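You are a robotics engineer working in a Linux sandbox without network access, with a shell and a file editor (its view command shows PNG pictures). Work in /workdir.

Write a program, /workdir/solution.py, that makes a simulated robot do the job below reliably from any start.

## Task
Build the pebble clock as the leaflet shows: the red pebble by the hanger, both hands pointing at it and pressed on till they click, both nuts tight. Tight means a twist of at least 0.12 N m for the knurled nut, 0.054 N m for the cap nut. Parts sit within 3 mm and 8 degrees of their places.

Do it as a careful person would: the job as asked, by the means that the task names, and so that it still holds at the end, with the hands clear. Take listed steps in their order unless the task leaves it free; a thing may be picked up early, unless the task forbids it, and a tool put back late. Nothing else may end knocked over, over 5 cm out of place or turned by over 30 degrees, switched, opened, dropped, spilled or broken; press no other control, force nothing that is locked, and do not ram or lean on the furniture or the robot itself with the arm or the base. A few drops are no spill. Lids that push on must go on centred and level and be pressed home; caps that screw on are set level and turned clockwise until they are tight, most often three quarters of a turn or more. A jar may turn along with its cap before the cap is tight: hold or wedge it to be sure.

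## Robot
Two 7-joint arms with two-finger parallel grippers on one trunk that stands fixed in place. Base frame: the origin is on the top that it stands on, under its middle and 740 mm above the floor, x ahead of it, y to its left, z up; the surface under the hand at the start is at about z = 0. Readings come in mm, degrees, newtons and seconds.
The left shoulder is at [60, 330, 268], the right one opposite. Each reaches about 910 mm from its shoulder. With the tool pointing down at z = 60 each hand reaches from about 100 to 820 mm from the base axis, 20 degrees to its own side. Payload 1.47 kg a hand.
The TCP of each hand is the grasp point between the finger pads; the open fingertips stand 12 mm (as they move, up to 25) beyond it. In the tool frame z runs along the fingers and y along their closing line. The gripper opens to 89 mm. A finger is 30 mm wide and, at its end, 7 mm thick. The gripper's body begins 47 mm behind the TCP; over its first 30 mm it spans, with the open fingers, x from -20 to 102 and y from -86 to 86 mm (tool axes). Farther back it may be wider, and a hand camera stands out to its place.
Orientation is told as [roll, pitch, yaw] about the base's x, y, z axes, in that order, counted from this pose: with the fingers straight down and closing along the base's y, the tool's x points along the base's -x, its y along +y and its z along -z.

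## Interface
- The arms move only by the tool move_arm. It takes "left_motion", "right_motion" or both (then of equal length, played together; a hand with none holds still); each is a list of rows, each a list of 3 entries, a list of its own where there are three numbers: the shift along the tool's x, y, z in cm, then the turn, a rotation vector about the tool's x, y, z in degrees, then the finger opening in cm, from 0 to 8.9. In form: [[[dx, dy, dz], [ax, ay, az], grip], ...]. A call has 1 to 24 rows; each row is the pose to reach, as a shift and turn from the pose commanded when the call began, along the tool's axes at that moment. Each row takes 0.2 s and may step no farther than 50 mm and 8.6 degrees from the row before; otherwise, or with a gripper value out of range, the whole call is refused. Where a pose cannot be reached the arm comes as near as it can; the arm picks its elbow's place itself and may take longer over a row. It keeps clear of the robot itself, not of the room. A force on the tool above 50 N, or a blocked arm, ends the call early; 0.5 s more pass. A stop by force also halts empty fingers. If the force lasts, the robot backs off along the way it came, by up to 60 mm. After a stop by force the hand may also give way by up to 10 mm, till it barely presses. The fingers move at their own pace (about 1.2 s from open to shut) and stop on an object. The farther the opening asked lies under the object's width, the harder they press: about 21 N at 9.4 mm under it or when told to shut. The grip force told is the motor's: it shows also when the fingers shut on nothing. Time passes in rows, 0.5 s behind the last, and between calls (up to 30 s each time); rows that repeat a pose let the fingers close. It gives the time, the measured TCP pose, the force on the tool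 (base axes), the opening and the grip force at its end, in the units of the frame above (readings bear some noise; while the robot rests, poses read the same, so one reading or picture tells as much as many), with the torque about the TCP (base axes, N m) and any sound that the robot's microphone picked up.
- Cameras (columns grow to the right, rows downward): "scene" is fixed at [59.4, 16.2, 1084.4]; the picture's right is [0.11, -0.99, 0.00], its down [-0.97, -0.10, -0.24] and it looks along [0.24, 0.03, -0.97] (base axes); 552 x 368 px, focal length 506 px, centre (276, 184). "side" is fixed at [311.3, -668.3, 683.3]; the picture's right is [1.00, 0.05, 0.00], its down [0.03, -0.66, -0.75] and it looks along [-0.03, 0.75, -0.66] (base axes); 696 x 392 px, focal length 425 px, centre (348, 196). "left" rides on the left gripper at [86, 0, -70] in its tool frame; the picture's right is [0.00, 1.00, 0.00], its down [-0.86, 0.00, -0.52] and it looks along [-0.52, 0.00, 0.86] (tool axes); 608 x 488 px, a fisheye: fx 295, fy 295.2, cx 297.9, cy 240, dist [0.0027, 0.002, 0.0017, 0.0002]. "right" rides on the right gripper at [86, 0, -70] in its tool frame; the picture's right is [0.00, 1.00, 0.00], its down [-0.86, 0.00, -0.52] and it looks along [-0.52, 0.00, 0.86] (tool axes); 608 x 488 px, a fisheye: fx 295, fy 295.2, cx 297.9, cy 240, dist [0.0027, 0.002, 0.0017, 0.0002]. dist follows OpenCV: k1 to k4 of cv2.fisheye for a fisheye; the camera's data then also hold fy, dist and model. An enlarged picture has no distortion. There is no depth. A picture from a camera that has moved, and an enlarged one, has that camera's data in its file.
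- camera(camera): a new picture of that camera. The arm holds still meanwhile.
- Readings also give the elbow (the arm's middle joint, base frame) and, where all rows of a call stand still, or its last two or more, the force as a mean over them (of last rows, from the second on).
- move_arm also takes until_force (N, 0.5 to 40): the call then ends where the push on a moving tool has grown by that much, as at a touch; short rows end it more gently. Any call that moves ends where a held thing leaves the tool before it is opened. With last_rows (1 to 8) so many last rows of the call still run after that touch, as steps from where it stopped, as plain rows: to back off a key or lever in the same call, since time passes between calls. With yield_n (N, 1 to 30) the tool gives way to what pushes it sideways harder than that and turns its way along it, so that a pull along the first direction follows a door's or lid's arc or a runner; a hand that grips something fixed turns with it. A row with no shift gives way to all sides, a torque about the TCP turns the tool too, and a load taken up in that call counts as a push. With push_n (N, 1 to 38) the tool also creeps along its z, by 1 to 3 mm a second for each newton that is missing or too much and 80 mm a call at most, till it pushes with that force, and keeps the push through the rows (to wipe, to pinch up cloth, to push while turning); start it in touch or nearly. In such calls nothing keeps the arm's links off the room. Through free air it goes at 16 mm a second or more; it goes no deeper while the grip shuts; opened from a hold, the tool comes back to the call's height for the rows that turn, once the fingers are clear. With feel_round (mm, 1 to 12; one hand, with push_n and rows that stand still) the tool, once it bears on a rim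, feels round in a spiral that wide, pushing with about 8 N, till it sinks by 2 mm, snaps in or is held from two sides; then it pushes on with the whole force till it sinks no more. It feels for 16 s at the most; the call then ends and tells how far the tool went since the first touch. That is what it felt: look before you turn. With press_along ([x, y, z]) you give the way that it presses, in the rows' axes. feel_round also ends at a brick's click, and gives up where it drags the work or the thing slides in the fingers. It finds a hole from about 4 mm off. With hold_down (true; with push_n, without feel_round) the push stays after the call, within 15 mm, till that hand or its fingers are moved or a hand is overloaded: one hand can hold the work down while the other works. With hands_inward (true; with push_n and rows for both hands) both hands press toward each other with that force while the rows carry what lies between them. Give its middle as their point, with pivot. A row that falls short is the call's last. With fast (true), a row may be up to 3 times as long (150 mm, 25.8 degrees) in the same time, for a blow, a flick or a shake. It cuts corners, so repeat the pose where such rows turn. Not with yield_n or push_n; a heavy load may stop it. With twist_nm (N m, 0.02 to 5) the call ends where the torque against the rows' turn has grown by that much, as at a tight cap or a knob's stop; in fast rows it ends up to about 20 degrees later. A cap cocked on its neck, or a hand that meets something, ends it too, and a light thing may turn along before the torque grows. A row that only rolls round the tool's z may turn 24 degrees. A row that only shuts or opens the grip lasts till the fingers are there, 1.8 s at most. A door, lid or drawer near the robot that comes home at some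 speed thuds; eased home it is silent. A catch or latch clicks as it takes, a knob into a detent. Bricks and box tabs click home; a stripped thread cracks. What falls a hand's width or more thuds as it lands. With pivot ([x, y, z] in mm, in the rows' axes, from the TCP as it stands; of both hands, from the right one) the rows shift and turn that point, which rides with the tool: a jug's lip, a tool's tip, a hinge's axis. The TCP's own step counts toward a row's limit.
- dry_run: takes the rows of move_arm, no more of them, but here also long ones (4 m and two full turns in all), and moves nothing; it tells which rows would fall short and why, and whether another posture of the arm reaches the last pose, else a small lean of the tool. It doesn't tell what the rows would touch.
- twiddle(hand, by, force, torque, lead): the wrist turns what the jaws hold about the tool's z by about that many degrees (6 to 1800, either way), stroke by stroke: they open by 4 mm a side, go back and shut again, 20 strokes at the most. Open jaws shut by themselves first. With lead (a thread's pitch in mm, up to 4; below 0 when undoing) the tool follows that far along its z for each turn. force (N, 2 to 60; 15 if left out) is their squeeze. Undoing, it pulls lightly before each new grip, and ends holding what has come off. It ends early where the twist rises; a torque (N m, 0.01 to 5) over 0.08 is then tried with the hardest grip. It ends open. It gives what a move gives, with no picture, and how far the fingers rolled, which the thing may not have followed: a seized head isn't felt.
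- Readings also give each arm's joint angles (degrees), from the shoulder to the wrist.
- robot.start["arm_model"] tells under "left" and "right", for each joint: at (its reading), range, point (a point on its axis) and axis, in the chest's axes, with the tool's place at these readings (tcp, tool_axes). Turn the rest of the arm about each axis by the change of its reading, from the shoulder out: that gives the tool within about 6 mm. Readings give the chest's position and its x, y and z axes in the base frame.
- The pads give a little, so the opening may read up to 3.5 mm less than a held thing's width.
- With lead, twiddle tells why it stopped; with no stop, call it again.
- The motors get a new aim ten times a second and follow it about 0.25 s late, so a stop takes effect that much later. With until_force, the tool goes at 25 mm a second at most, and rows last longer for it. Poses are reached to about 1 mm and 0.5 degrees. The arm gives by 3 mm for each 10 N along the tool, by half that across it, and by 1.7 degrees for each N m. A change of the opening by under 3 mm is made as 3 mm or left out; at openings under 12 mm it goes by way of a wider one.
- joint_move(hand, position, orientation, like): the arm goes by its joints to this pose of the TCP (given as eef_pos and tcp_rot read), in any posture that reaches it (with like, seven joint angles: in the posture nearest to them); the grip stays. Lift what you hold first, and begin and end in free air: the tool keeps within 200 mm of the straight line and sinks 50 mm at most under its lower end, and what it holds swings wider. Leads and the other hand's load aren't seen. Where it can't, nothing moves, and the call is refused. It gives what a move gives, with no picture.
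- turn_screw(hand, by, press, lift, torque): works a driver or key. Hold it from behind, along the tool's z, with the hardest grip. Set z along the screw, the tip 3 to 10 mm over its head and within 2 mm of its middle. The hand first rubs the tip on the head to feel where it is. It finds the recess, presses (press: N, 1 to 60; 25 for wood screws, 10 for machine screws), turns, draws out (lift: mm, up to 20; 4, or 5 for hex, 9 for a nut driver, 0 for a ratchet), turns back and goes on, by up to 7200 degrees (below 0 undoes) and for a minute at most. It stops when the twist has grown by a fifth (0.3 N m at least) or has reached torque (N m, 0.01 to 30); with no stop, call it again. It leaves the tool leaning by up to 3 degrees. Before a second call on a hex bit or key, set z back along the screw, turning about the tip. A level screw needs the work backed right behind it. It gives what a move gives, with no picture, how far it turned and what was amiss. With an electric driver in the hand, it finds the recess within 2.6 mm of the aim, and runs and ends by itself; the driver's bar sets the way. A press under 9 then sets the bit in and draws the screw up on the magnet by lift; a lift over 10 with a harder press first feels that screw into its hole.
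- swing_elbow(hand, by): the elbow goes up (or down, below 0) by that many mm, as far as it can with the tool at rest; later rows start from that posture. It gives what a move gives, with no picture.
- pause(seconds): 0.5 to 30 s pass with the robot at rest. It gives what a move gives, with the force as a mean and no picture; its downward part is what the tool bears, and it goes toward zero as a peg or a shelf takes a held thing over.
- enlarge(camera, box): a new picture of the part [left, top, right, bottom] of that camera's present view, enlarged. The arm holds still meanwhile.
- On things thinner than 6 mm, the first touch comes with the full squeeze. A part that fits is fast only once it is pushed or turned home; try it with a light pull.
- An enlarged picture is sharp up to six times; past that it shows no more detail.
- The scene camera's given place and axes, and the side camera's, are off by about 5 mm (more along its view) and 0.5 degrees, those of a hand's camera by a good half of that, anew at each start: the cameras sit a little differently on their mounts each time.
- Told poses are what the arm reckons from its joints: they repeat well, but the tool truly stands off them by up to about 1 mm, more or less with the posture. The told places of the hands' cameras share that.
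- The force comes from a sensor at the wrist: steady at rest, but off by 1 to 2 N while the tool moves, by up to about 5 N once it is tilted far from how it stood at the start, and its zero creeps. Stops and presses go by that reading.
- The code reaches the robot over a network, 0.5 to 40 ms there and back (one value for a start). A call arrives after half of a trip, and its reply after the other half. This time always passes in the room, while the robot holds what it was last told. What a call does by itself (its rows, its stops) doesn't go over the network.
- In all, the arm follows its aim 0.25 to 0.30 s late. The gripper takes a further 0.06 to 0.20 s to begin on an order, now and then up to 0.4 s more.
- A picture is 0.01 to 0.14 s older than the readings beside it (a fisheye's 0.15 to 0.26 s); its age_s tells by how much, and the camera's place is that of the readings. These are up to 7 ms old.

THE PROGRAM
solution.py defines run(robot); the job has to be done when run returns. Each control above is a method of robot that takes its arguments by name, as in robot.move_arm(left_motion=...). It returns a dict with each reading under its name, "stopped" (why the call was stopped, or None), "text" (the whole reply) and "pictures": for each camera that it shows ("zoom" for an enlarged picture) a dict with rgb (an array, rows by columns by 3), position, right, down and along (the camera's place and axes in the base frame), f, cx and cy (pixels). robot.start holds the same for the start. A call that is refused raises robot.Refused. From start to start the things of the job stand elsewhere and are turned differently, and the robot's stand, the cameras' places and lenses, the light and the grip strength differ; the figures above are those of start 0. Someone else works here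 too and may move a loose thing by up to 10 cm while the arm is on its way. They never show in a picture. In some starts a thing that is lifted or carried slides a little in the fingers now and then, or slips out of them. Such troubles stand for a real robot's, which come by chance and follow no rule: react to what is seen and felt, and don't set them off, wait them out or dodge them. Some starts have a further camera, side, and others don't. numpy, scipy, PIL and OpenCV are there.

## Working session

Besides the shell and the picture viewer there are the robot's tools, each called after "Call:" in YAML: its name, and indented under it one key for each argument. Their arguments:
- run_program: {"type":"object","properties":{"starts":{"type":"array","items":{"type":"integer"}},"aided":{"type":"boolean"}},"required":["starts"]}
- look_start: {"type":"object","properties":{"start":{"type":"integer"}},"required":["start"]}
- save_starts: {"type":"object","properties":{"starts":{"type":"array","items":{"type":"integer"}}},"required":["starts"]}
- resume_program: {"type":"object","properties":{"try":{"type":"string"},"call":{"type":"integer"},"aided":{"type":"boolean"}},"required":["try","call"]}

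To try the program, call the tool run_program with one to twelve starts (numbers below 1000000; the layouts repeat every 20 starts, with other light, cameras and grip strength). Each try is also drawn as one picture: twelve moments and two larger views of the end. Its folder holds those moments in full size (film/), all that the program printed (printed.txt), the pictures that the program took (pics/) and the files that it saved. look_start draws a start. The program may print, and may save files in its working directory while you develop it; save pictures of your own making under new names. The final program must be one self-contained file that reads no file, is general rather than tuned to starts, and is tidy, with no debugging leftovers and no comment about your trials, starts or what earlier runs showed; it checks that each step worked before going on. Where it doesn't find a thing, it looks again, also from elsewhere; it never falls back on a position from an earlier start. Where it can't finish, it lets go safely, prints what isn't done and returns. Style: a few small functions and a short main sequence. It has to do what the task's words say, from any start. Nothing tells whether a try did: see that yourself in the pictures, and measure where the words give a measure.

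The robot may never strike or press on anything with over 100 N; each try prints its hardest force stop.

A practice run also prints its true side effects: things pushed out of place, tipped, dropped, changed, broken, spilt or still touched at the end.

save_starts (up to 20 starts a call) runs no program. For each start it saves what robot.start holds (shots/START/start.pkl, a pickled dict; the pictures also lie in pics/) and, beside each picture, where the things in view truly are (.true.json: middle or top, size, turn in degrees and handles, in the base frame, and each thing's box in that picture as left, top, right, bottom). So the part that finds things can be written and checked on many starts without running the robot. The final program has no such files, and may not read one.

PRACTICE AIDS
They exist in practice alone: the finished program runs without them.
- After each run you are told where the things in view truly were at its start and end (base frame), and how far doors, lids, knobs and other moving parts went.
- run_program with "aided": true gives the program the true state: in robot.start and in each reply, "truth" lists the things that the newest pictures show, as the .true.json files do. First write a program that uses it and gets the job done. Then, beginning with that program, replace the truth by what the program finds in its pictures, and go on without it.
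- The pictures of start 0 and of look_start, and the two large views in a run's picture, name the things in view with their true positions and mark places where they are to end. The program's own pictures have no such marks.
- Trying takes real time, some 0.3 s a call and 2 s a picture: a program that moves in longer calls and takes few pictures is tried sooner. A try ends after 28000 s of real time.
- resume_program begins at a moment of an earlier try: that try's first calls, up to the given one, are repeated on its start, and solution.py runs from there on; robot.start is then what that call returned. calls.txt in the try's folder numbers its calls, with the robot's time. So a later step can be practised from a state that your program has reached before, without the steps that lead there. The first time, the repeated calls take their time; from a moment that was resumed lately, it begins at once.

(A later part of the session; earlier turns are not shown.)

```bash
cd /workdir && cat src/a_base.py src/b_kit.py src/c_see.py
```

```text
"""Builds the pebble clock. Lengths are in mm, angles in degrees, all in the base frame."""
import functools
import heapq
import itertools
from types import SimpleNamespace

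import cv2
import numpy as np
from scipy.linalg import block_diag
from scipy.ndimage import gaussian_filter1d
from scipy.optimize import least_squares
from scipy.spatial.transform import Rotation

UP = np.array([0., 0., 1.])
DOWN = np.diag([-1., 1., -1.])
CAMERA = np.array([86.5, 0., -70.])     # the hand camera in the tool frame
TIP = 24.8                              # fingertips beyond the TCP at small openings
OPEN = 89.
FLOOR = 72.                             # the hands and their loads travel above this height


class Trouble(Exception):
    """A step did not go as planned; looking again and retrying may help."""


SETBACKS = (Trouble, ValueError, IndexError, cv2.error)     # the others come of pictures that show too little


# ---------------------------------------------------------------- geometry

def unit(v):
    v = np.asarray(v, float)
    return v / np.maximum(np.linalg.norm(v, axis=-1, keepdims=True), 1e-9)


def dist(a, b):
    return np.linalg.norm(np.subtract(a, b), axis=-1)


def rot(vector):
    return cv2.Rodrigues(np.radians(np.asarray(vector, float)))[0]


def rotvec(R):
    return Rotation.from_matrix(R).as_rotvec(degrees=True)


def spin(angle):
    return rot(UP * angle)


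def tool(yaw, lean=0):
    """A tool orientation; a lean above 0 lifts the camera's side."""
    return spin(yaw) @ rot([0, lean, 0]) @ DOWN


def upright(R):
    """The nearest orientation with its z axis straight up."""
    return rot(unit(np.cross(R[:, 2], UP) + [1e-7, 0, 0]) * angle(R[:, 2], UP)) @ R


def heading(v):
    return np.degrees(np.arctan2(v[1], v[0]))


def angle(a, b):
    return np.degrees(np.arccos(np.clip((unit(a) * unit(b)).sum(-1), -1, 1)))


def wrap(a):
    return (a + 180) % 360 - 180


def grid(*axes):
    return np.array(list(itertools.product(*axes)), float)


def circle(radius, z, n=24):
    a = np.arange(n) * 2 * np.pi / n
    return np.c_[radius * np.cos(a), radius * np.sin(a), np.full(n, z)]


def cheapest(options, *stages, limit=np.inf):
    """Best-first search over (cost, option) pairs; each stage refines an option at added cost."""
    order, heap = itertools.count(), []

    def push(base, stage, pairs):
        for cost, option in pairs:
            if base + cost < limit:
                heapq.heappush(heap, (base + cost, next(order), stage, option))

    push(0, 0, options)
    while heap:
        cost, _, stage, option = heapq.heappop(heap)
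        if stage == len(stages):
            return cost, option
        push(cost, stage + 1, stages[stage](*option))
    return np.inf, None

# ---------------------------------------------------------------- the kit

FACE, FRAME, INNER, OUTER, RING = 34., 42., 99., 120., 68.   # the dial's heights and half widths
SHAFT, WALL = 66.5, 285.
FLAT = 22.5     # a hub sits firmly in the fingers at this angle to the blade, and every 45 degrees on

# The stones' radii in tenths of a mm, along a spiral of 160 directions from top to peg.
RED_STONE = """
    100 99 102 103 98 106 103 104 107 100 111 109 101 112 106 114 112 101 118 114 106 116 110
    123 117 100 124 115 118 114 105 130 119 105 123 118 128 117 101 130 116 117 118 110 137 124
    104 127 118 130 115 102 134 120 117 123 120 138 121 103 123 117 130 116 108 139 128 116 122
    124 134 116 104 124 123 129 120 119 141 125 112 118 124 130 115 111 131 132 128 120 129 134
    120 113 120 131 126 117 121 140 134 126 119 133 124 118 118 129 139 126 116 127 131 127 125
    122 136 120 116 121 135 137 127 117 126 122 121 123 127 135 121 116 120 127 126 123 120 124
    118 116 117 118 118 113 113 113 111 110 108 107 105 104 103 101 100 98 97 96 95 94"""
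BLACK_STONE = """
    90 93 91 93 95 91 97 96 95 99 94 102 101 95 104 101 102 104 97 108 107 102 109 104 110 108
    102 109 110 110 111 107 113 110 111 114 111 113 111 113 112 109 115 112 113 120 111 119 114
    112 116 109 121 119 107 120 116 113 119 112 126 119 110 118 109 119 128 111 123 120 116 117
    109 128 128 110 121 111 118 122 115 127 128 117 115 107 128 135 115 123 116 122 115 111 130
    141 121 116 108 127 126 119 124 126 127 112 108 130 143 124 119 114 124 117 114 123 136 129
    113 110 124 131 120 119 124 122 114 113 122 133 124 117 118 119 123 116 118 123 119 116 115
    117 117 114 113 114 112 110 108 107 105 104 103 101 100 98 97 96 95 94"""
GREY_STONE = """
    72 72 75 73 74 76 73 77 74 76 80 75 78 77 76 83 78 80 82 77 83 78 81 89 81 84 81 80 91 82 86
    90 83 86 79 85 99 87 85 86 86 92 83 88 97 89 85 83 90 104 88 87 90 93 88 85 92 103 90 86 88
    99 100 90 93 96 96 87 91 102 112 89 90 93 106 96 93 102 104 93 91 96 114 114 91 99 101 102
    96 99 115 116 93 98 102 112 109 98 114 112 99 103 105 123 125 96 111 112 106 110 105 126 127
    100 114 109 117 123 105 124 120 105 115 109 128 132 108 122 112 115 120 113 126 126 113 118
    111 122 121 117 118 116 114 113 111 113 112 110 108 107 105 104 103 101 100 98 97 96 95 94"""


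def cylinder(radius, low, high):
    return np.vstack([circle(radius, z) for z in (low, (low + high) / 2, high)])


def pebble(radii):
    k = np.arange(160) + .5
    z, a = 1 - k / 80, k * np.pi * (3 - 5 ** .5)
    spiral = np.c_[np.sqrt(1 - z * z)[:, None] * np.c_[np.cos(a), np.sin(a)], z]
    return [spiral * np.array(radii.split(), float)[:, None] / 10, cylinder(3, -14, -9), cylinder(3, -19, -14)]


def clock_hand(length, widest, half):
    xs = np.r_[np.linspace(6, widest, int(widest / 7))[:-1], np.linspace(widest, length, 3)]
    cuts = [grid([x], (-y, y), (-4.5, -2.8)) for x, y in zip(xs, np.interp(xs, (4, widest, length), (2.9, half, 0)))]
    return [cylinder(7.5, -4.5, 4.5)] + [np.vstack(ends) for ends in zip(cuts, cuts[1:])]


# Each part is a list of convex pieces. The first is gripped; z is up and x along the blade.
SHAPES = {
    'red pebble': pebble(RED_STONE),
    'black pebble': pebble(BLACK_STONE),
    'grey pebble': pebble(GREY_STONE),
    'hour hand': clock_hand(38.3, 23.5, 5.4),
    'minute hand': clock_hand(54.3, 34, 4.1),
    'knurled nut': [cylinder(10.1, -4.3, 4.3)],
    'cap nut': [np.vstack([cylinder(6.9, -4.6, 5), circle(6.2, 6.8), circle(3, 7.8)])],
}
PEG = -1        # the piece by which a lying pebble can be taken
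COLOURS = {'red pebble': 'red', 'black pebble': 'dark', 'grey pebble': 'dark', 'hour hand': 'dark',
           'minute hand': 'red', 'knurled nut': 'brass', 'cap nut': 'brass'}

# How parts of a kind go on. seat: height of the part's origin when it is home; entry: how far above
# that it first meets its hole or the shaft; home: how far above that it slides freely; reach: how
# far below the origin the fingers may go; slack: how far above its seat it may be let go.
PEBBLE = SimpleNamespace(seat=43., entry=10., home=6., reach=7.3, slack=5.)
FITS = {
    'knurled nut': SimpleNamespace(seat=38., entry=32.5, home=10., reach=2., slack=0, pitch=1.25, torque=.2),
    'red pebble': PEBBLE, 'black pebble': PEBBLE, 'grey pebble': PEBBLE,
    'hour hand': SimpleNamespace(seat=47.5, entry=23.5, home=3.5, reach=3.3, slack=0),
    'minute hand': SimpleNamespace(seat=57.3, entry=13.7, home=3.5, reach=3.3, slack=0),
    'cap nut': SimpleNamespace(seat=66.5, entry=4.7, home=6., reach=1.6, slack=0, pitch=.7, torque=.09),
}
MARKS = ['red pebble'] + ['grey pebble' if hour % 3 else 'black pebble' for hour in range(1, 12)]
HOLES = circle(RING, 0, 12) * [1, -1, 1]

# The leaflet's steps, each a list of seats: a kind of part and its place in the dial's frame.
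STEPS = [[('knurled nut', 0., 0.)], [(kind, x, y) for kind, (x, y, _) in zip(MARKS, HOLES)],
         [('hour hand', 0., 0.)], [('minute hand', 0., 0.)], [('cap nut', 0., 0.)]]


class Part:
    def __init__(self, kind, p, R):
        self.kind, self.p, self.R = kind, np.array(p, float), R

    def pieces(self):
        return [piece @ self.R.T + self.p for piece in SHAPES[self.kind]]

    def visible(self):
        """Its pieces that have its colour, in its own frame."""
        return SHAPES[self.kind][:1 if 'pebble' in self.kind else None]

    def points(self):
        return np.vstack(self.pieces())

    def tilt(self):
        return angle(self.R[:, 2], UP)

    def moved(self, p, R):
        """This part as seen from outside a frame at (p, R) in which it is now given."""
        return Part(self.kind, p + R @ self.p, R @ self.R)

    def within(self, p, R):
        return self.moved(-R.T @ p, R.T)


def gripper_boxes(gap):
    """Boxes (x, y and z limits in the tool frame) around the two fingers and the rest of the hand."""
    g = gap / 2
    tip = TIP - max(0, gap - 40) ** 2 / 190
    fingers = [box for s in (-1, 1) for box in (
        ((-15.5, 15.5), (s * g, s * (g + 7)), (tip - 40, tip)),
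        ((-9, 9), (s * g, s * (g + 13.5)), (tip - 45, tip - 9)))]
    body = [((-14, 14), (-g - 30, g + 30), (-50, tip - 45)), ((-20, 20), (-g - 50, g + 50), (-75, -38)),
            ((-40, 40), (-52, 52), (-130, -53)), ((38, 103), (-22, 22), (-105, -60)),
            ((-62, -30), (-28, 28), (-125, -78)), ((-50, 50), (-50, 50), (-290, -130))]
    return fingers + body


def surface(box, step):
    points = grid(*(np.linspace(a, b, int(abs(b - a) / step) + 2) for a, b in box))
    return points[(points[..., None] == np.array(box)).any((1, 2))]


@functools.cache
def gripper_points(shut, opened):
    """Points on the fingers as they move between two openings, and on the rest of the hand."""
    boxes = gripper_boxes(opened)
    fingers = np.vstack([surface(box, 5) for box in boxes[:4] + gripper_boxes(shut)[0:4:2]])
    return fingers, np.vstack([surface(box, 16) for box in boxes[4:]])


# ---------------------------------------------------------------- pictures

CORNER, SIZE = np.array([-80., -700.]), (840, 1400)    # maps have 1 mm cells: x down, y across


def disc(diameter):
    return cv2.getStructuringElement(cv2.MORPH_ELLIPSE, (int(diameter) | 1,) * 2)


def morph(mask, how, diameter):
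    return cv2.morphologyEx(mask.astype(np.uint8), how, disc(diameter)) > 0


def contours(mask):
    found = cv2.findContours(mask.astype(np.uint8), cv2.RETR_EXTERNAL, cv2.CHAIN_APPROX_NONE)[0]
    return sorted(found, key=cv2.contourArea, reverse=True)


def fill(shape, outlines):
    mask = np.zeros(shape, np.uint8)
    for points in outlines:
        hull = cv2.convexHull(np.round(np.clip(points, -3e4, 3e4) * 8).astype(np.int32))
        cv2.fillConvexPoly(mask, hull, 1, shift=3)
    return mask > 0


def cells(points):
    return (np.asarray(points)[..., :2] - CORNER)[..., ::-1]


def lookup(image, uv):
    u, v = np.moveaxis(np.rint(uv).astype(np.int32), -1, 0)
    return image[np.clip(v, 0, image.shape[0] - 1), np.clip(u, 0, image.shape[1] - 1)]


def sample(image, uv):
    return cv2.remap(image, uv.astype(np.float32), None, cv2.INTER_LINEAR, borderMode=cv2.BORDER_REPLICATE)


class View:
    """An enlarged picture of a hand camera, with that camera's calibration applied."""

    def __init__(self, picture, arm):
        self.arm = arm
        self.rgb = cv2.GaussianBlur(picture['rgb'].astype(np.float32), (0, 0), 1.)
        self.shape, self.f = self.rgb.shape[:2], picture['f']
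        self.centre = np.array([picture['cx'], picture['cy']])
        u, _, v = np.linalg.svd(np.array([picture[k] for k in ('right', 'down', 'along')]).T)
        self.told = np.array(picture['position']), u @ v
        self.hidden = self.correct(arm.mount, arm.bias).cover(arm.solids()[:7])
        self.dial = self.walls = np.ones(self.shape, bool)      # there a light grey pixel need not be a stone

    def correct(self, mount, bias):
        p, A = self.told
        self.p, self.A = p + A @ mount[:3] + bias, A @ rot(mount[3:])
        return self

    def px(self, points):
        d = (np.asarray(points, float) - self.p) @ self.A
        return d[..., :2] / np.maximum(d[..., 2:], 1) * self.f + self.centre

    def ray(self, uv):
        d = (np.asarray(uv, float) - self.centre) / self.f
        return unit(np.concatenate([d, np.ones_like(d[..., :1])], -1) @ self.A.T)

    def on(self, uv, z):
        d = self.ray(uv)
        return self.p + d * ((z - self.p[2]) / d[..., 2:])

    def scale(self, point):
        return self.f / dist(self.p, point)

    def shows(self, points):
        uv = self.px(points)
        return ((uv >= 0) & (uv < self.shape[::-1])).all(-1)

    def cover(self, solids):
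        """The pixels covered by these convex solids."""
        return fill(self.shape, [self.px(s) for s in solids])

    def flat(self, image, z):
        """The image as a map of the level plane at height z."""
        corners = np.float32([[0, 0], [0, 400], [400, 400], [400, 0]])
        H = cv2.getPerspectiveTransform(corners, np.float32(cells(self.on(corners, z))))
        return cv2.warpPerspective(image.astype(np.float32), H, SIZE[::-1])

    def colour(self, name, strict=False):
        """The pixels of one material, told by their colour against the dial's white."""
        r, g, b = np.moveaxis(np.log(self.rgb / self.arm.white + .03), -1, 0)
        warm, green, light = r - b, g - (r + b) / 2, (r + g + b) / 3
        tint = cv2.GaussianBlur(np.clip(green, -.04, .04), (0, 0), 2)       # alike in sun and shade
        plain, yellow = (green > -.09) & (green < .13), warm + 4 * tint
        blue, wood = warm < -.35, plain & (yellow > .125) & (warm > 0) & (warm < .4)
        if name == 'dark':
            blend = morph(blue, cv2.MORPH_DILATE, 7) & morph(wood, cv2.MORPH_DILATE, 7)
            stone = np.where(self.dial | self.walls, (warm < -.065) & (light < -.2), yellow < .07)
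            stone |= (tint < -.011) & (warm < .15) & (self.dial | ~self.walls)
            grey = ~blue & ~blend & (stone | ((warm < .1) & (light < -.7)))
            sunk = cv2.morphologyEx(light, cv2.MORPH_BLACKHAT, np.ones((int(30 * self.f / self.p[2]),) * 2))
            shaded = (sunk > .7) & (light < np.where(warm > -.25, -1.2, -1.7))
            return plain & (grey | ((warm < .1) & (light < -1.65)) if strict else grey | shaded)
        return {'blue': blue, 'wood': wood,
                'red': (green < -.09) & (warm > .15), 'brass': (green > .13) & (warm > 0)}[name]


# ---------------------------------------------------------------- fitting a part to its outlines

TURNS = np.vstack([[spin(a) for a in range(0, 360, 1)], Rotation.random(1500, random_state=0).as_matrix()])
SHIFTS = np.random.default_rng(0).normal(0, 1, (len(TURNS), 3)) * [3, 3, 5]


def patch(view, colour, near, reach):
    """The border of the patch of this colour near a point, in a list that is empty if there is none."""
    scale, spot = view.scale(near), tuple(map(float, view.px(near)))
    mask = morph(morph(view.colour(colour) & ~view.hidden, cv2.MORPH_OPEN, .6 * scale), cv2.MORPH_CLOSE, 1.6 * scale)
    blobs = [(cv2.pointPolygonTest(c, spot, True) / scale, cv2.contourArea(c) / scale ** 2, c) for c in contours(mask)[:8]]
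    blobs = sorted((b for b in blobs if b[0] > -reach and b[1] > 12), key=lambda b: -min(b[0], 0) - b[1] ** .5)
    return [c for _, _, c in blobs[:1]]


def outline(view, colour, near, reach):
    rays = edges(view, patch(view, colour, near, reach), view.scale(near), .7)
    return rays[dist(rays @ np.r_[near, 1], 0) < 42]


def thickest(views, colour, near):
    """The point that lies deepest within the patches of all views: a stone's or a hub's middle."""
    points = near + grid(*[np.arange(-size, size + 1, 1.5) for size in (27, 27, 15)])
    depths = -dist(points, near) / 20
    for view in views:
        mask = cv2.drawContours(np.zeros(view.shape, np.uint8), patch(view, colour, near, 14), -1, 1, -1)
        depths += lookup(cv2.distanceTransform(mask, cv2.DIST_L2, 5), view.px(points)) / view.scale(near)
    return points[depths.argmax()]


def edges(view, borders, scale, search):
    """The edges found within some mm of the first border. Each is a ray, given as the plane that
    grazes the part there and the plane across that (normal and offset)."""
    if not borders:
        return np.zeros((0, 2, 4))
    c, every = borders[0][:, 0].astype(float), max(2, int(.9 * scale))
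    c, along = c[::every], unit(gaussian_filter1d(c, 1.1 * scale, 0, order=1, mode='wrap'))[::every]
    out, steps = np.c_[-along[:, 1], along[:, 0]], np.arange(-search - .2, search + .25, .1) * scale
    profile = sample(np.sqrt(view.rgb), c[:, None] + out[:, None] * steps[:, None])
    contrast = dist(profile[:, 4:], profile[:, :-4])
    c = c + out * steps[2:-2][contrast.argmax(1), None]
    beyond = c + out * scale
    good = (contrast.max(1) > .45) & ~lookup(view.hidden, beyond) & ((beyond > 0) & (beyond < view.shape[::-1])).all(1)
    grazing = unit(np.cross(view.ray(c), view.ray(c + along)))
    normals = np.stack([grazing, np.cross(grazing, view.ray(c))], 1)[good]
    return np.concatenate([normals, -normals @ view.p[:, None]], -1)


def misfit(pieces, rays, p, R):
    """For each pose and ray: the gap to the nearest piece, how far aside that touches, and its lever."""
    normals, across = (np.float32(rays[:, k, :3] @ R) for k in (0, 1))
    tops = np.stack([piece[(normals @ np.float32(piece.T)).argmax(-1)] for piece in pieces])
    gaps, aside = ((tops * n).sum(-1) + p @ rays[:, k, :3].T + rays[:, k, 3] for k, n in enumerate((normals, across)))
    aside = np.maximum(abs(aside) - 7, 0)
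    nearest = (gaps ** 2 + aside ** 2).argmin(0), *np.indices(gaps.shape[1:])
    return gaps[nearest], aside[nearest], tops[nearest] @ R.transpose(0, 2, 1)


def settle(pieces, sides, p, R, widths, firm=0):
    """Robust Gauss-Newton steps for many poses at once, and how well they then fit (0 to 1).

    sides holds the rays of each view, which may all be shifted a little. firm (6 x 6) holds the
    poses near their start."""
    rays, shifts = np.vstack(sides), block_diag(*(side[:, 0, :3] for side in sides))
    n, hold = rays[:, 0, :3], block_diag(np.zeros((6, 6)) + firm, np.eye(3 * len(sides)) * 4)
    damping, total = np.diag([.1] * 3 + [.002] * (len(hold) - 3)), np.zeros((len(p), len(hold), 1))
    fixed = [np.broadcast_to(a, (len(p), *a.shape)) for a in (n, shifts)]
    for width in widths:
        gaps, aside, levers = misfit(pieces, rays, p, R)
        gaps = gaps + total[:, 6:, 0] @ shifts.T
        agree = 1 / (1 + (gaps ** 2 + aside ** 2) / width ** 2)
        J = np.concatenate([fixed[0], np.cross(levers, n) * np.pi / 180, fixed[1]], -1)
        JW = (J * agree[..., None] ** 2).transpose(0, 2, 1)
        step = -np.linalg.solve(JW @ J + hold + damping, JW @ gaps[..., None] + hold @ total)
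        total += step
        p, R = p + step[:, :3, 0], Rotation.from_rotvec(step[:, 3:6, 0], degrees=True).as_matrix() @ R
    return p, R, agree.mean(1)


def polish(part, views, firm=0):
    """The part fitted to the edges along its own silhouettes, and how well it fits."""
    p, R = part.p, part.R
    for search in (1.6, .9):
        solids = [piece @ R.T + p for piece in part.visible()]
        sides = [edges(v, contours(v.cover(solids) & ~v.hidden), v.scale(p), search) for v in views]
        if sum(map(len, sides)) < 10:
            return part, 0
        (p,), (R,), (score,) = settle(part.visible(), sides, p[None], R[None], (.8, .5, .3, .3, .3), firm)
    part = Part(part.kind, p, R)
    return part, score * (np.median([filled(view, part) for view in views]) > .72)


def stiffness(axes, give):
    """A hold on a pose that may be off by so much along and about the axes."""
    frame = np.kron(np.eye(2), axes)
    return frame @ np.diag(.5 / np.square(give)) @ frame.T


def recognise(kind, views, sides, near):
    """Such a part posed to explain the views, and how well it fits their edges and their patches."""
    pieces, rays = Part(kind, UP, DOWN).visible(), np.vstack(sides)
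    middle = least_squares(lambda x: rays.reshape(-1, 4) @ np.r_[x, 1], near, loss='cauchy', f_scale=15).x
    origins = middle - TURNS @ np.mean([piece.mean(0) for piece in pieces], 0)
    p, R = np.vstack([origins + SHIFTS, near + SHIFTS / 2]), np.vstack([TURNS, TURNS])
    for every, widths, keep in ((len(rays) // 70 + 1, (5, 3, 2, 1.2, .8), 160), (2, (1.5, 1, .6, .4, .3), 10), (1, (.3,) * 6, 1)):
        p, R, scores = settle(pieces, [side[::every] for side in sides], p, R, widths)
        best = np.argsort(-scores * (1 + .05 * (R[:, 2, 2] > .98)))[:keep]
        p, R = p[best], R[best]
    flip = kind == 'knurled nut' and R[0, 2, 2] < 0       # it looks the same from both sides
    part, score = polish(Part(kind, p[0], R[0] @ DOWN if flip else R[0]), views)
    if part.tilt() < (4.5 if 'hand' in kind else 14):
        part, score = polish(Part(kind, part.p, upright(part.R)), views, stiffness(np.eye(3), (9, 9, 9, .01, .01, 9)))
    return part, score, scores.max()


def follow(part, view, firm):
    """The part near its expected pose as one view shows it, and how well it fits."""
    rays = outline(view, COLOURS[part.kind], part.p, 8)
    if len(rays) < 10:
        return part, 0
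    p, R, _ = settle(part.visible(), [rays], part.p[None], part.R[None], (5, 3, 2, 1.2, .8, .5, .4), firm)
    return polish(Part(part.kind, p[0], R[0]), [view], firm)


def filled(view, part):
    """The share of the part's visible silhouette that has the part's colour."""
    inside = view.cover([piece @ part.R.T + part.p for piece in part.visible()]) & ~view.hidden
    mask = morph(view.colour(COLOURS[part.kind]), cv2.MORPH_CLOSE, 3 * view.scale(part.p))
    return (mask & inside).sum() / max(inside.sum(), 1)


def shown(part, views, default):
    return max((filled(view, part) for view in views if view.shows(part.p)), default=default)
```

```bash
cd /workdir && cat src/d_table.py src/e_arm.py
```

```text
# ---------------------------------------------------------------- the table

class Dial:
    """The dial's pose; its x axis points to the hanger."""

    def __init__(self, x, y, yaw, z=0.):
        self.p, self.yaw, self.R = np.array([x, y, z]), yaw, spin(yaw)

    def at(self, points):
        return np.asarray(points, float) @ self.R.T + self.p

    def holes(self):
        return self.at(HOLES + UP * FACE)

    def seat(self, kind, x, y):
        return self.at([x, y, FITS[kind].seat])

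    def solids(self):
        """The four sides of the frame, then the hanger."""
        side = grid((INNER, OUTER), (-OUTER, OUTER), (FACE, FRAME))
        hanger = grid((OUTER, 150), (-14, 14), (30, FRAME))
        return [self.at(side @ spin(a).T) for a in (0, 90, 180, 270)] + [self.at(hanger)]

    def body(self):
        return self.at(grid((-OUTER, OUTER), (-OUTER, OUTER), (21, FRAME)))


def find_dial(views):
    """The dial's rough pose up to quarter turns: a light square within a dark frame."""
    seen = sum(v.flat(~v.hidden, 38) for v in views)
    light = sum(v.flat(np.log(v.rgb[..., 1] + 5) * ~v.hidden, 38) for v in views) / np.maximum(seen, 1e-3)
    light = cv2.resize(np.where(seen > .5, light, np.median(light[seen > .5])), None, fx=.5, fy=.5)
    best = (0,)
    for yaw in range(0, 90, 3):
        square = [fill((181, 181), [(grid((-h, h), (-h, h), [0]) @ spin(yaw).T)[:, 1::-1] / 2 + 90])
                  for h in (84, 96, 103, 116)]
        inner, frame = square[1] & ~square[0], square[3] & ~square[2]
        match = cv2.filter2D(light, -1, inner / inner.sum() - frame / frame.sum())
        best = max(best, (match.max(), *(np.array(np.unravel_index(match.argmax(), match.shape)) * 2 + CORNER), yaw))
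    if best[0] < .7:
        raise Trouble('the dial is not in view')
    return Dial(*best[1:])


def refine_dial(dial, views, reach=9):
    """The dial's exact pose from the inner edges of its frame, or None if they are not where they should be."""
    steps, rows, shown = np.arange(-reach, reach, .25), [], np.zeros(2)
    for view, side in itertools.product(views, (0, 90, 180, 270)):
        R = dial.R @ spin(side)
        z = FRAME if (view.p - dial.p) @ R[:, 0] > INNER else FACE
        along = np.arange(-84, 85, 4.)
        scan = grid(along, INNER + steps, [z])[:, [1, 0, 2]].reshape(len(along), -1, 3) @ R.T + dial.p
        profile = sample(view.rgb[..., 1] / view.arm.white[1], view.px(scan))
        fall = -gaussian_filter1d(profile, 4, order=1)
        rough = steps[(fall / (profile + .05)).argmax(1), None]     # a shadow's edge does not fall as deep
        fall[abs(steps - rough + 1) > 2] = 0
        clear = view.shows(scan).all(1) & ~lookup(view.hidden, view.px(scan)).any(1)
        good = clear & (fall.max(1) > .012)
        shown[side // 90 % 2] += clear.sum()
        rows += [(*R[:2, 0], -np.radians(s), 1, steps[k]) for s, k in zip(along[good], fall.argmax(1)[good])]
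    rows = np.array(rows).reshape(-1, 5)
    fit = least_squares(lambda x: np.r_[rows[:, :4] @ x - rows[:, 4], x * [.05, .05, .1, 1]], np.zeros(4),
                        loss='cauchy', f_scale=.4)
    agree = abs(rows[abs(fit.fun[:-4]) < 1, :2] @ dial.R[:2, :2]).sum(0)      # across each of the dial's axes
    if (agree < .3 * shown - 3).any():
        return None
    return Dial(*(dial.p[:2] + fit.x[:2]), dial.yaw + fit.x[2])


def turn_to_hanger(dial, views):
    brass = np.max([v.flat(v.colour('brass'), 38) for v in views], 0)
    choices = [Dial(*dial.p[:2], dial.yaw + a) for a in (0, 90, 180, 270)]
    shares = [lookup(brass, cells(d.at(circle(9, 0) + [136, 0, 0]))).mean() for d in choices]
    if max(shares) < .4:
        raise Trouble('the hanger is not in view')
    return choices[np.argmax(shares)]


def find_mats(views):
    """The two blue mats with their racks, and the nuts' posts, as lists of solids."""
    seen = sum(v.flat(~v.hidden, 8) for v in views)
    blue = sum(v.flat(v.colour('blue') & ~v.hidden, 8) for v in views) / np.maximum(seen, .5) > .55
    blocks, posts = [], []
    for c in contours(morph(blue, cv2.MORPH_OPEN, 9)):
        (u, v), (a, b), turn = cv2.minAreaRect(c)
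        if cv2.contourArea(c) < 18000:
            break
        p, R = np.r_[CORNER + (v, u), 0], spin((45 - turn) % 90 - 45)
        if max(a, b) < 205:
            shapes = [grid((-h, h), (-h, h), (0, z)) for h, z in ((90, 8), (80, 20))]
        else:
            shapes = [grid((-115, 115), (-95, 95), (0, 8)), grid((10, 110), (-55, 55), (0, 20))]
            posts += [(cylinder(r, 8, z) + [-30, y, 0]) @ R.T + p
                      for y, r, z in ((22, 7, 14), (22, 3, 19), (-30, 6, 14), (-30, 3, 19))]
        blocks += [s @ R.T + p for s in shapes]
    return blocks, posts


def bare_table(view, known):
    """The wood in a view that adjoins the known things, which wood-coloured pictures on the leaflet do not."""
    cores = view.flat(morph(view.colour('wood'), cv2.MORPH_ERODE, 7), 0) > .5
    labels = cv2.connectedComponents(np.uint8(cores | morph(known, cv2.MORPH_DILATE, 15)))[1]
    return morph(cores & np.isin(labels, labels[known]), cv2.MORPH_DILATE, 5)


def find_walls(views, known):
    """Safe heights for unseen places and large unknown things; the one ahead is the leaflet, leaning back."""
    known = fill(SIZE, [cells(s) for s in known])
    walls = ~np.any([known] + [bare_table(view, known) for view in views], 0)
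    walls = morph(morph(walls, cv2.MORPH_CLOSE, 9), cv2.MORPH_OPEN, 45)
    back = np.flatnonzero((~walls).sum(1) > 150)[-1] - 10
    labels = cv2.connectedComponents(np.uint8(walls & (np.arange(SIZE[0]) < back - 30)[:, None]))[1]
    leaflet = labels == 1 + np.bincount(labels[:, 450:-450].ravel(), minlength=2)[1:].argmax()
    depth = np.maximum.accumulate(leaflet).cumsum(0)
    others = walls * (45 + cv2.distanceTransform(np.uint8(walls), cv2.DIST_L2, 3))
    heights = np.float32(np.minimum(np.where(depth, 25 + 3.5 * depth, others), WALL))
    heights[back:] = heights[:, :10] = heights[:, -10:] = 900       # the room's walls
    return heights


def raise_to(heights, solids):
    for solid in sorted(solids, key=lambda s: s[:, 2].max()):
        inside = fill(SIZE, [cells(solid)])
        heights[inside] = np.maximum(heights[inside], solid[:, 2].max())
    return heights


STAND = [grid((-80, 77), (-29, 29), (0, 108)), cylinder(57, 0, 70) - [8, 0, 0], cylinder(35, 0, 900) - [10, 0, 0],
         *(cylinder(r, 0, z) + [60, y, 0] for y in (-330, 330) for r, z in ((66, 20), (58, WALL)))]


class Table:
    """What is known of the things on the table."""

    def __init__(self):
        self.dial, self.blocks, self.posts = None, [], []
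        self.wall_heights = np.full(SIZE, WALL, np.float32)
        self.loose, self.fitted = [], {}        # fitted: by seat, in the dial's frame

    def parts(self, but=None):
        fitted = [part.moved(self.dial.p, self.dial.R) for part in self.fitted.values()]
        return [part for part in self.loose if part is not but] + fitted

    def open_seats(self):
        """The free seats of the first step that is not done."""
        return next(filter(None, ([seat for seat in step if seat not in self.fitted] for step in STEPS)), [])

    def lacking(self, colour):
        """The kinds of this colour of which not all parts are known."""
        wanted, known = [seat[0] for step in STEPS for seat in step], [part.kind for part in self.parts()]
        return [kind for kind in SHAPES if COLOURS[kind] == colour and known.count(kind) < wanted.count(kind)]

    def sits_on(self, part, seat):
        """Whether the part is in its hole or on the shaft, though perhaps not yet home."""
        home = self.dial.seat(*seat)
        return (part.kind == seat[0] and dist(part.p[:2], home[:2]) < 2.5 and part.tilt() < 12
                and -2.5 < part.p[2] - home[2] < FITS[part.kind].home + 1.5)

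    def is_home(self, part, seat):
        return self.sits_on(part, seat) and part.p[2] < self.dial.seat(*seat)[2] + 2 and abs(self.misaim(part)) < 8

    def misaim(self, part):
        """By how much a hand has to turn to point to the hanger."""
        return wrap(self.dial.yaw - heading(part.R[:, 0])) if 'hand' in part.kind else 0

    def faults(self):
        """What is missing or wrong."""
        missing = [seat[0] for step in STEPS for seat in step if seat not in self.fitted]
        return missing + [f'the aim of the {part.kind}' for part in self.fitted.values()
                          if 'hand' in part.kind and abs(heading(part.R[:, 0])) > 8]

    def take(self, part):
        self.loose = [other for other in self.loose if other is not part]

    def fit(self, part, seat):
        self.fitted[seat] = part.within(self.dial.p, self.dial.R)

    def forget_missing(self, views):
        """Drops the parts that these views do not show in their places."""
        self.loose = [part for part in self.loose if shown(part, views, 1) > .7]
        self.fitted = {seat: part for seat, part in self.fitted.items()
                       if 'pebble' not in part.kind or shown(part.moved(self.dial.p, self.dial.R), views, 1) > .7}

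    def clutter(self, parts):
        """The solids of these parts and of the other things that can hide one or be mistaken for it."""
        if self.dial is None:
            return []
        shaft = [self.dial.at(cylinder(r, FACE, z)) for r, z in ((4.5, FRAME), (3, SHAFT))]
        return self.dial.solids() + shaft + STAND[:2] + [s for part in parts for s in part.pieces()]

    def ground(self):
        face = [self.dial.at(grid((-INNER, INNER), (-INNER, INNER), [FACE]))] if self.dial else []
        return raise_to(np.zeros(SIZE, np.float32), self.blocks + face)

    def heights(self, but=None, more=()):
        heights = np.maximum(self.ground(), self.wall_heights)
        return raise_to(heights, self.clutter(self.parts(but)) + self.posts + STAND + list(more))

    def screen(self, view, near, colour):
        """Hides the pixels in which a part of this colour near this point cannot be told from other things."""
        parts = [part for part in self.parts() if COLOURS[part.kind] == colour or part.points()[:, 2].max() > near[2]]
        solids = [s for s in self.clutter(parts) if dist(s[:, :2], near[:2]).min() < 260]
        solids += [s for s in self.posts if dist(s.mean(0)[:2], near[:2]) > 7]
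        if near[2] < FACE - 8:
            solids.append(self.dial.body())
        view.hidden = morph(view.cover(solids) | view.hidden, cv2.MORPH_DILATE, 2.4 * view.scale(near))
        return self.mark_pale(view)

    def mark_pale(self, view):
        ground = view.on(np.indices(view.shape[::-1]).T, 0)
        view.dial, view.walls = view.cover([self.dial.body()]), lookup(self.wall_heights, cells(ground)) > 0
        return view

    def map(self, views):
        self.blocks, self.posts = find_mats(views)
        near_stand = grid((-80, 110), (-420, 420), [0])
        self.wall_heights = find_walls(views, self.blocks + [self.dial.body(), near_stand])
        for view in views:
            self.mark_pale(view)

    def strays(self, views):
        """Colour and rough place of the part-sized blobs that nothing known explains, best seen first."""
        ground, walls = self.ground(), morph(self.wall_heights > 0, cv2.MORPH_ERODE, 11)
        seated = [Part(seat[0], self.dial.seat(*seat), self.dial.R) for seat in self.open_seats()]
        found = [(-np.inf, COLOURS[part.kind], part.p) for part in seated if shown(part, views, 0) > .55]
        holes = [circle(4, 0) + hole for hole in self.dial.holes()]
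        for view in views:
            scale = view.f / view.p[2]
            known = morph(view.cover(self.clutter(self.parts()) + holes + STAND) | view.hidden, cv2.MORPH_DILATE, 6 * scale)
            bare = view.colour('wood') | view.colour('blue') | view.cover([self.dial.body()])
            for colour in ('brass', 'red', 'dark'):
                mask = morph(view.colour(colour, strict=True) & ~known, cv2.MORPH_OPEN, 2.5 * scale)
                for c in contours(morph(mask, cv2.MORPH_CLOSE, 3 * scale)):
                    middle, z = c[:, 0].mean(0), FACE + 8
                    for _ in range(2):
                        z = lookup(ground, cells(view.on(middle, z))) + 9
                    p, rim = view.on(middle, z), contours(morph(fill(view.shape, [c]), cv2.MORPH_DILATE, 10 * scale))[0]
                    area = cv2.contourArea(np.float32(view.on(c[:, 0], z)[:, :2]))
                    free = lookup(bare, rim).mean()
                    if 85 < area < 1700 and free > .7 and 20 < p[0] < 620 and not lookup(walls, cells(p)):
                        found.append((angle(view.p - p, UP) - min(area, 250) / 8 - 60 * free, colour, p))
        return [(colour, p) for _, colour, p in sorted(found, key=lambda f: f[0])]


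# ---------------------------------------------------------------- the arms

class Space:
    """Tells how closely the hand and its camera's rays pass the things in a height map."""

    def __init__(self, heights):
        self.grown = functools.cache(lambda margin: cv2.dilate(heights, disc(2 * margin + 1)))

    def room(self, points, *margins):
        """How high the points stand over the things, these being widened by each margin."""
        uv = cells(points)
        return [(points[..., 2] - lookup(self.grown(margin), uv)).min(-1) for margin in margins]

    def crowding(self, places, R, hand):
        """A cost for each place of the TCP: nothing with room all round, infinite in touch."""
        fingers, body = (np.float32(places)[..., None, :] + np.float32(points @ R.T) for points in hand)
        touch, close, near = self.room(fingers, 1, 3, 6)
        body_touch, body_near = self.room(body, 6, 12)
        cost = 14 * (close < 1) + 4 * (near < 1) + 3 * (touch < 1.6) + 10 * (body_near < 10)
        return np.where((touch < 1) | (body_touch < 4), np.inf, cost)

    def obstruction(self, target, way):
        """A cost for what stands before and behind a part that is seen from this direction."""
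        steps = np.arange(-16, 200, 4.)
        rays = target + circle(11, 5, 8)[:, None] + steps[:, None] * way
        blocked = rays[..., 2] < lookup(self.grown(1), cells(rays))
        behind = blocked & (steps < 0) & (rays[..., 2] > target[2] - 3)
        return 70 * (blocked & (steps > 8)).any(1).mean() + 15 * behind.any(1).mean()


class Arm:
    def __init__(self, robot, readings, name):
        self.robot, self.readings, self.name = robot, readings, name
        self.mount, self.bias, self.white = np.zeros(6), np.zeros(3), np.full(3, 200.)
        self.opening, self.parked, self.clicks = min(self.gap(), OPEN), False, 0
        self.other = self.plan = None
        self.side, self.lens = (1 if name == 'left' else -1), robot.start['pictures'][name]
        model, chest = robot.start['arm_model'][name], np.array(robot.start['chest position'])
        self.zero, self.limits = np.array(model['at']), np.array(model['range'])
        self.points, self.axes = model['point'] + chest, unit(model['axis'])
        self.tcp, self.tool_axes = model['tcp'] + chest, np.array(model['tool_axes']).T
        self.shoulder = self.points[0] * [1, 1, 0]

    def call(self, control, **arguments):
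        reply = getattr(self.robot, control)(**arguments)
        self.readings.update(reply)
        self.clicks += 'snap' in reply['text']
        if 'left the tool' in (reply['stopped'] or ''):
            raise Trouble('the part slipped out of the fingers')
        return reply

    def read(self, key):
        return np.array(self.readings[f'{self.name}_{key}'], float)

    def pose(self):
        return self.read('eef_pos') + self.bias, Rotation.from_euler('xyz', self.read('tcp_rot'), degrees=True).as_matrix() @ DOWN

    def gap(self):
        return float(self.read('finger_gap'))

    def holds(self):
        return self.read('grip_force') > 5 and self.gap() > self.opening + 1.5

    def solids(self):
        p, R = self.pose()
        return [grid(*box) @ R.T + p for box in gripper_boxes(self.gap())]

    def forward(self, joints):
        """The tool's pose, and the joints' points and axes."""
        R, shift, points, axes = np.eye(3), np.zeros(3), [], []
        for point, axis, turn in zip(self.points, self.axes, joints - self.zero):
            points.append(R @ point + shift)
            axes.append(R @ axis)
            R = R @ rot(axis * turn)
            shift = points[-1] - R @ point
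        return R @ self.tcp + shift, R @ self.tool_axes, np.array(points), np.array(axes)

    def balls(self, joints):
        """The middles of balls, 100 mm across, that cover the forearm, the wrist and the hand."""
        p, R, points, _ = self.forward(joints)
        hand = np.array([[0, 0, -15], [0, 0, -85], [62, 0, -82], [0, 0, -170], [0, 0, -240]]) @ R.T + p
        return np.vstack([np.linspace(points[3], points[4], 7), hand])

    def clearance(self, joints):
        """How well the arm keeps off the scene camera's pole and the other arm's shoulder."""
        balls = self.balls(joints)[:, :2]
        return min(dist(balls, [-10, 0]).min() - 100, dist(balls, [80, -310 * self.side]).min() - 178)

    def facing(self, p):
        """The easy posture turned towards a point."""
        return np.array([heading(p - self.shoulder) * self.axes[0, 2], 0, 0, 110, 0, 70, 0])

    def neutral(self, p):
        """The tool's yaw over a point with the last joint in the middle of its range."""
        return heading(self.forward(self.facing(p))[1][:, 1]) - 90

    def solve(self, p, R, joints=None):
        """Joint angles that reach the pose, near the given ones or else with the elbow up; or None."""
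        if joints is None:
            joints = self.facing(p)
            _, S, _, axes = self.forward(joints)
            joints[6] = wrap(heading(R[:, 1]) - heading(S[:, 1])) * np.sign(axes[6, 2])
        weights = np.array([1, 1, .05, 1, 1, 1, 1])
        for _ in range(25):
            tcp, S, points, axes = self.forward(joints)
            error = np.r_[p - tcp, cv2.Rodrigues(R @ S.T)[0][:, 0] * 200]
            if np.linalg.norm(error) < .5:
                return joints
            J = np.r_[np.cross(axes, tcp - points).T, axes.T * 200]
            step = np.degrees(weights * (J.T @ np.linalg.solve(J * weights @ J.T + 30 * np.eye(6), error)))
            joints = np.clip(joints + step / max(1, abs(step).max() / 25), *(self.limits + [4, -4]).T)
        return None

    def strain(self, p, R, haste=0):
        """A cost for a pose: for joints near their ends, a long reach, or nearness to the stand."""
        joints = self.solve(p, R)
        if joints is None or self.clearance(joints) < 0:
            return np.inf
        over = np.r_[abs(joints[[2, 4, 6]]) - [25, 90, 140], joints[3] - 164, 45 - joints[3], 7 - joints[5] / 2]
        place = (dist(p[:2], self.shoulder[:2]) - 520) / 15, (170 - np.hypot(*p[:2])) / 4
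        return np.maximum(np.r_[over, place, haste * abs(joints - self.read('joint angles')).max()], 0).sum()

    def rows(self, rows, **options):
        motion = [[(shift / 10).tolist(), turn.tolist(), self.opening / 10] for shift, turn in rows]
        return self.call('move_arm', **{self.name + '_motion': motion}, **options)

    def stay(self, count, **options):
        return self.rows([(np.zeros(3), np.zeros(3))] * count, **options)

    def grip(self, opening):
        self.opening = float(opening)
        self.stay(1)

    def push(self, force, **options):
        """Presses straight down with this force."""
        return self.stay(5, push_n=force, press_along=(-UP @ self.pose()[1]).tolist(), **options)

    def move(self, *poses, rest=0, step=45, **options):
        """Goes through the poses along straight lines; tells why it stopped early, if it did."""
        steps, self.parked = [], False
        for (p0, R0), (p1, R1) in zip((self.pose(), *poses), poses):
            turn = rotvec(R0.T @ R1)
            count = int(np.ceil(max(dist(p0, p1) / step, np.linalg.norm(turn) / 7.8) - .01))
            steps += [(p0 + (p1 - p0) * k / count, R0 @ rot(turn * k / count)) for k in range(1, count + 1)]
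        steps = (steps or [poses[-1]]) + [poses[-1]] * rest
        for first in range(0, len(steps), 22):
            p0, R0 = self.pose()
            rows = [((p - p0) @ R0, rotvec(R0.T @ R)) for p, R in steps[first:first + 22]]
            stopped = self.rows(rows, **options)['stopped']
            if stopped or dist(self.pose()[0], steps[first + len(rows) - 1][0]) > 25:
                return stopped or 'out of reach'
        return None

    def reach(self, *poses):
        if self.move(*poses, rest=2):
            raise Trouble(f'the {self.name} arm did not get where it should')

    def touch(self, p, R, force=2.5):
        """Goes slowly towards a pose, and tells whether it met something on the way."""
        return bool(self.move((p, R), rest=1, step=1.2, until_force=force))

    def approach(self, p, R, complaint):
        """Goes down to a pose where nothing should be in the way."""
        if self.move((p, R), rest=1, until_force=4) and self.pose()[0][2] > p[2] + 1:
            raise Trouble(complaint)

    def align(self, p, R):
        """Goes to a nearby pose as exactly as the arm can."""
        for _ in range(4):
            self.reach((p, R))
            now, S = self.pose()
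            if dist(now[:2], p[:2]) < .3 and np.linalg.norm(rotvec(S.T @ R)) < .4:
                break

    def route(self, p, R, space, hand):
        """The shortest free way to a pose: up and inwards, a swing of the joints, then outwards and down."""
        (p0, R0), now, then = self.pose(), self.read('joint angles'), self.solve(p, R)
        theirs = self.other.balls(self.other.read('joint angles'))

        def room(joints):
            return min(self.clearance(joints), dist(self.balls(joints)[:, None], theirs).min() - 120)

        def ways():
            for share, height in grid((0, .25, .5, 1), (0, 120, 145, 175, 215, 260, 320, 400, 480)):
                over = np.maximum([p0, p], [-np.inf, -np.inf, height])
                inner = over + share * ([310, 260 * self.side, 0] - over) * [1, 1, 0]
                yield (dist([p0, p], over) + dist(over, inner)).sum(), (over, inner)

        def checked(over, inner):
            keys = [now, self.solve(over[0], R0, now), self.solve(inner[0], R0, now),
                    self.solve(inner[1], R, then), self.solve(over[1], R, then), then]
            if any(joints is None or joints[3] < 25 for joints in keys[1:]):
                return
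            legs = [np.linspace(a, b, int(abs(b - a).max() / 3) + 2) for a, b in zip(keys, keys[1:])]
            poses = [self.forward(joints)[:2] for joints in legs[2]]
            poses += [(q, S) for a, b, S in zip(over, inner, (R0, R)) for q in np.linspace(a, b, int(dist(a, b) / 15))]
            points = np.vstack([hand @ S.T + q for q, S in poses])
            near, wide = space.room(points, 6, 18)
            if near > 3 and points[:, 2].min() > FLOOR - 12:
                closer = min(0, room(now), room(then)) - min(map(room, np.vstack(legs)[::2]))
                if closer < 8:
                    yield 300 * (wide < 10), (over, inner, keys[3])

        return None if then is None else cheapest(ways(), checked)[1]

    def swing(self, p, R, joints, splits=3):
        """Goes to a pose by the joints; a swing that the arm refuses is made in halves."""
        turn = Rotation.from_matrix(R @ DOWN).as_euler('xyz', degrees=True)
        try:
            stopped = self.call('joint_move', hand=self.name, position=(p - self.bias).tolist(),
                                orientation=turn.tolist(), like=joints.tolist())['stopped']
        except self.robot.Refused:
            if not splits:
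                raise
            half = (self.read('joint angles') + joints) / 2
            self.swing(*self.forward(half)[:2], half, splits - 1)
            return self.swing(p, R, joints, splits - 1)
        if stopped:
            raise Trouble(f'the {self.name} arm met something')

    def travel(self, p, R, space, load=()):
        """Goes to a pose through free air, round or over whatever stands between, and comes to rest."""
        hand = np.vstack([*gripper_points(*[round(max(self.opening, self.gap()))] * 2), *load])
        route, (p0, R0), self.parked = self.route(p, R, space, hand), self.pose(), False
        if route is None:
            raise Trouble(f'the {self.name} arm has no free way')
        over, inner, joints = route
        if dist(p0, inner[0]) > 1 or (not self.holds() and abs(self.gap() - self.opening) > 3):
            self.reach((over[0], R0), (inner[0], R0))
        self.swing(inner[1], R, joints)
        if dist(p, inner[1]) > 1:
            self.reach((over[1], R), (p, R))
        else:
            self.call('pause', seconds=.6)

    def above(self, p, R, load=()):
        """The place over a pose from which the fingers go down to it, flat side first."""
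        way = unit(UP - R[2, 1] * R[:, 1])
        lowest = p[2] + (np.vstack([*gripper_points(30, 30), *load]) @ R[2]).min()
        return p + way * max(FLOOR + 2 - lowest, 25) / way[2]

    def look(self, point, radius):
        """An enlarged view of the ball of this radius round a point."""
        p, R = self.pose()
        x, y, z = ((point - p) @ R - CAMERA) @ rot([0, -31, 0]) @ spin(90)
        middle = np.array([self.lens['cx'], self.lens['cy']]) + self.lens['f'] * np.arctan2(np.hypot(x, y), z) * unit([x, y])
        half = min(self.lens['f'] * radius / np.linalg.norm([x, y, z]), 240)
        middle = np.clip(middle, half, np.array(self.lens['rgb'].shape[1::-1]) - half)
        box = [int(edge) for edge in (*(middle - half), *(middle + half))]
        return View(self.call('enlarge', camera=self.name, box=box)['pictures']['zoom'], self)
```

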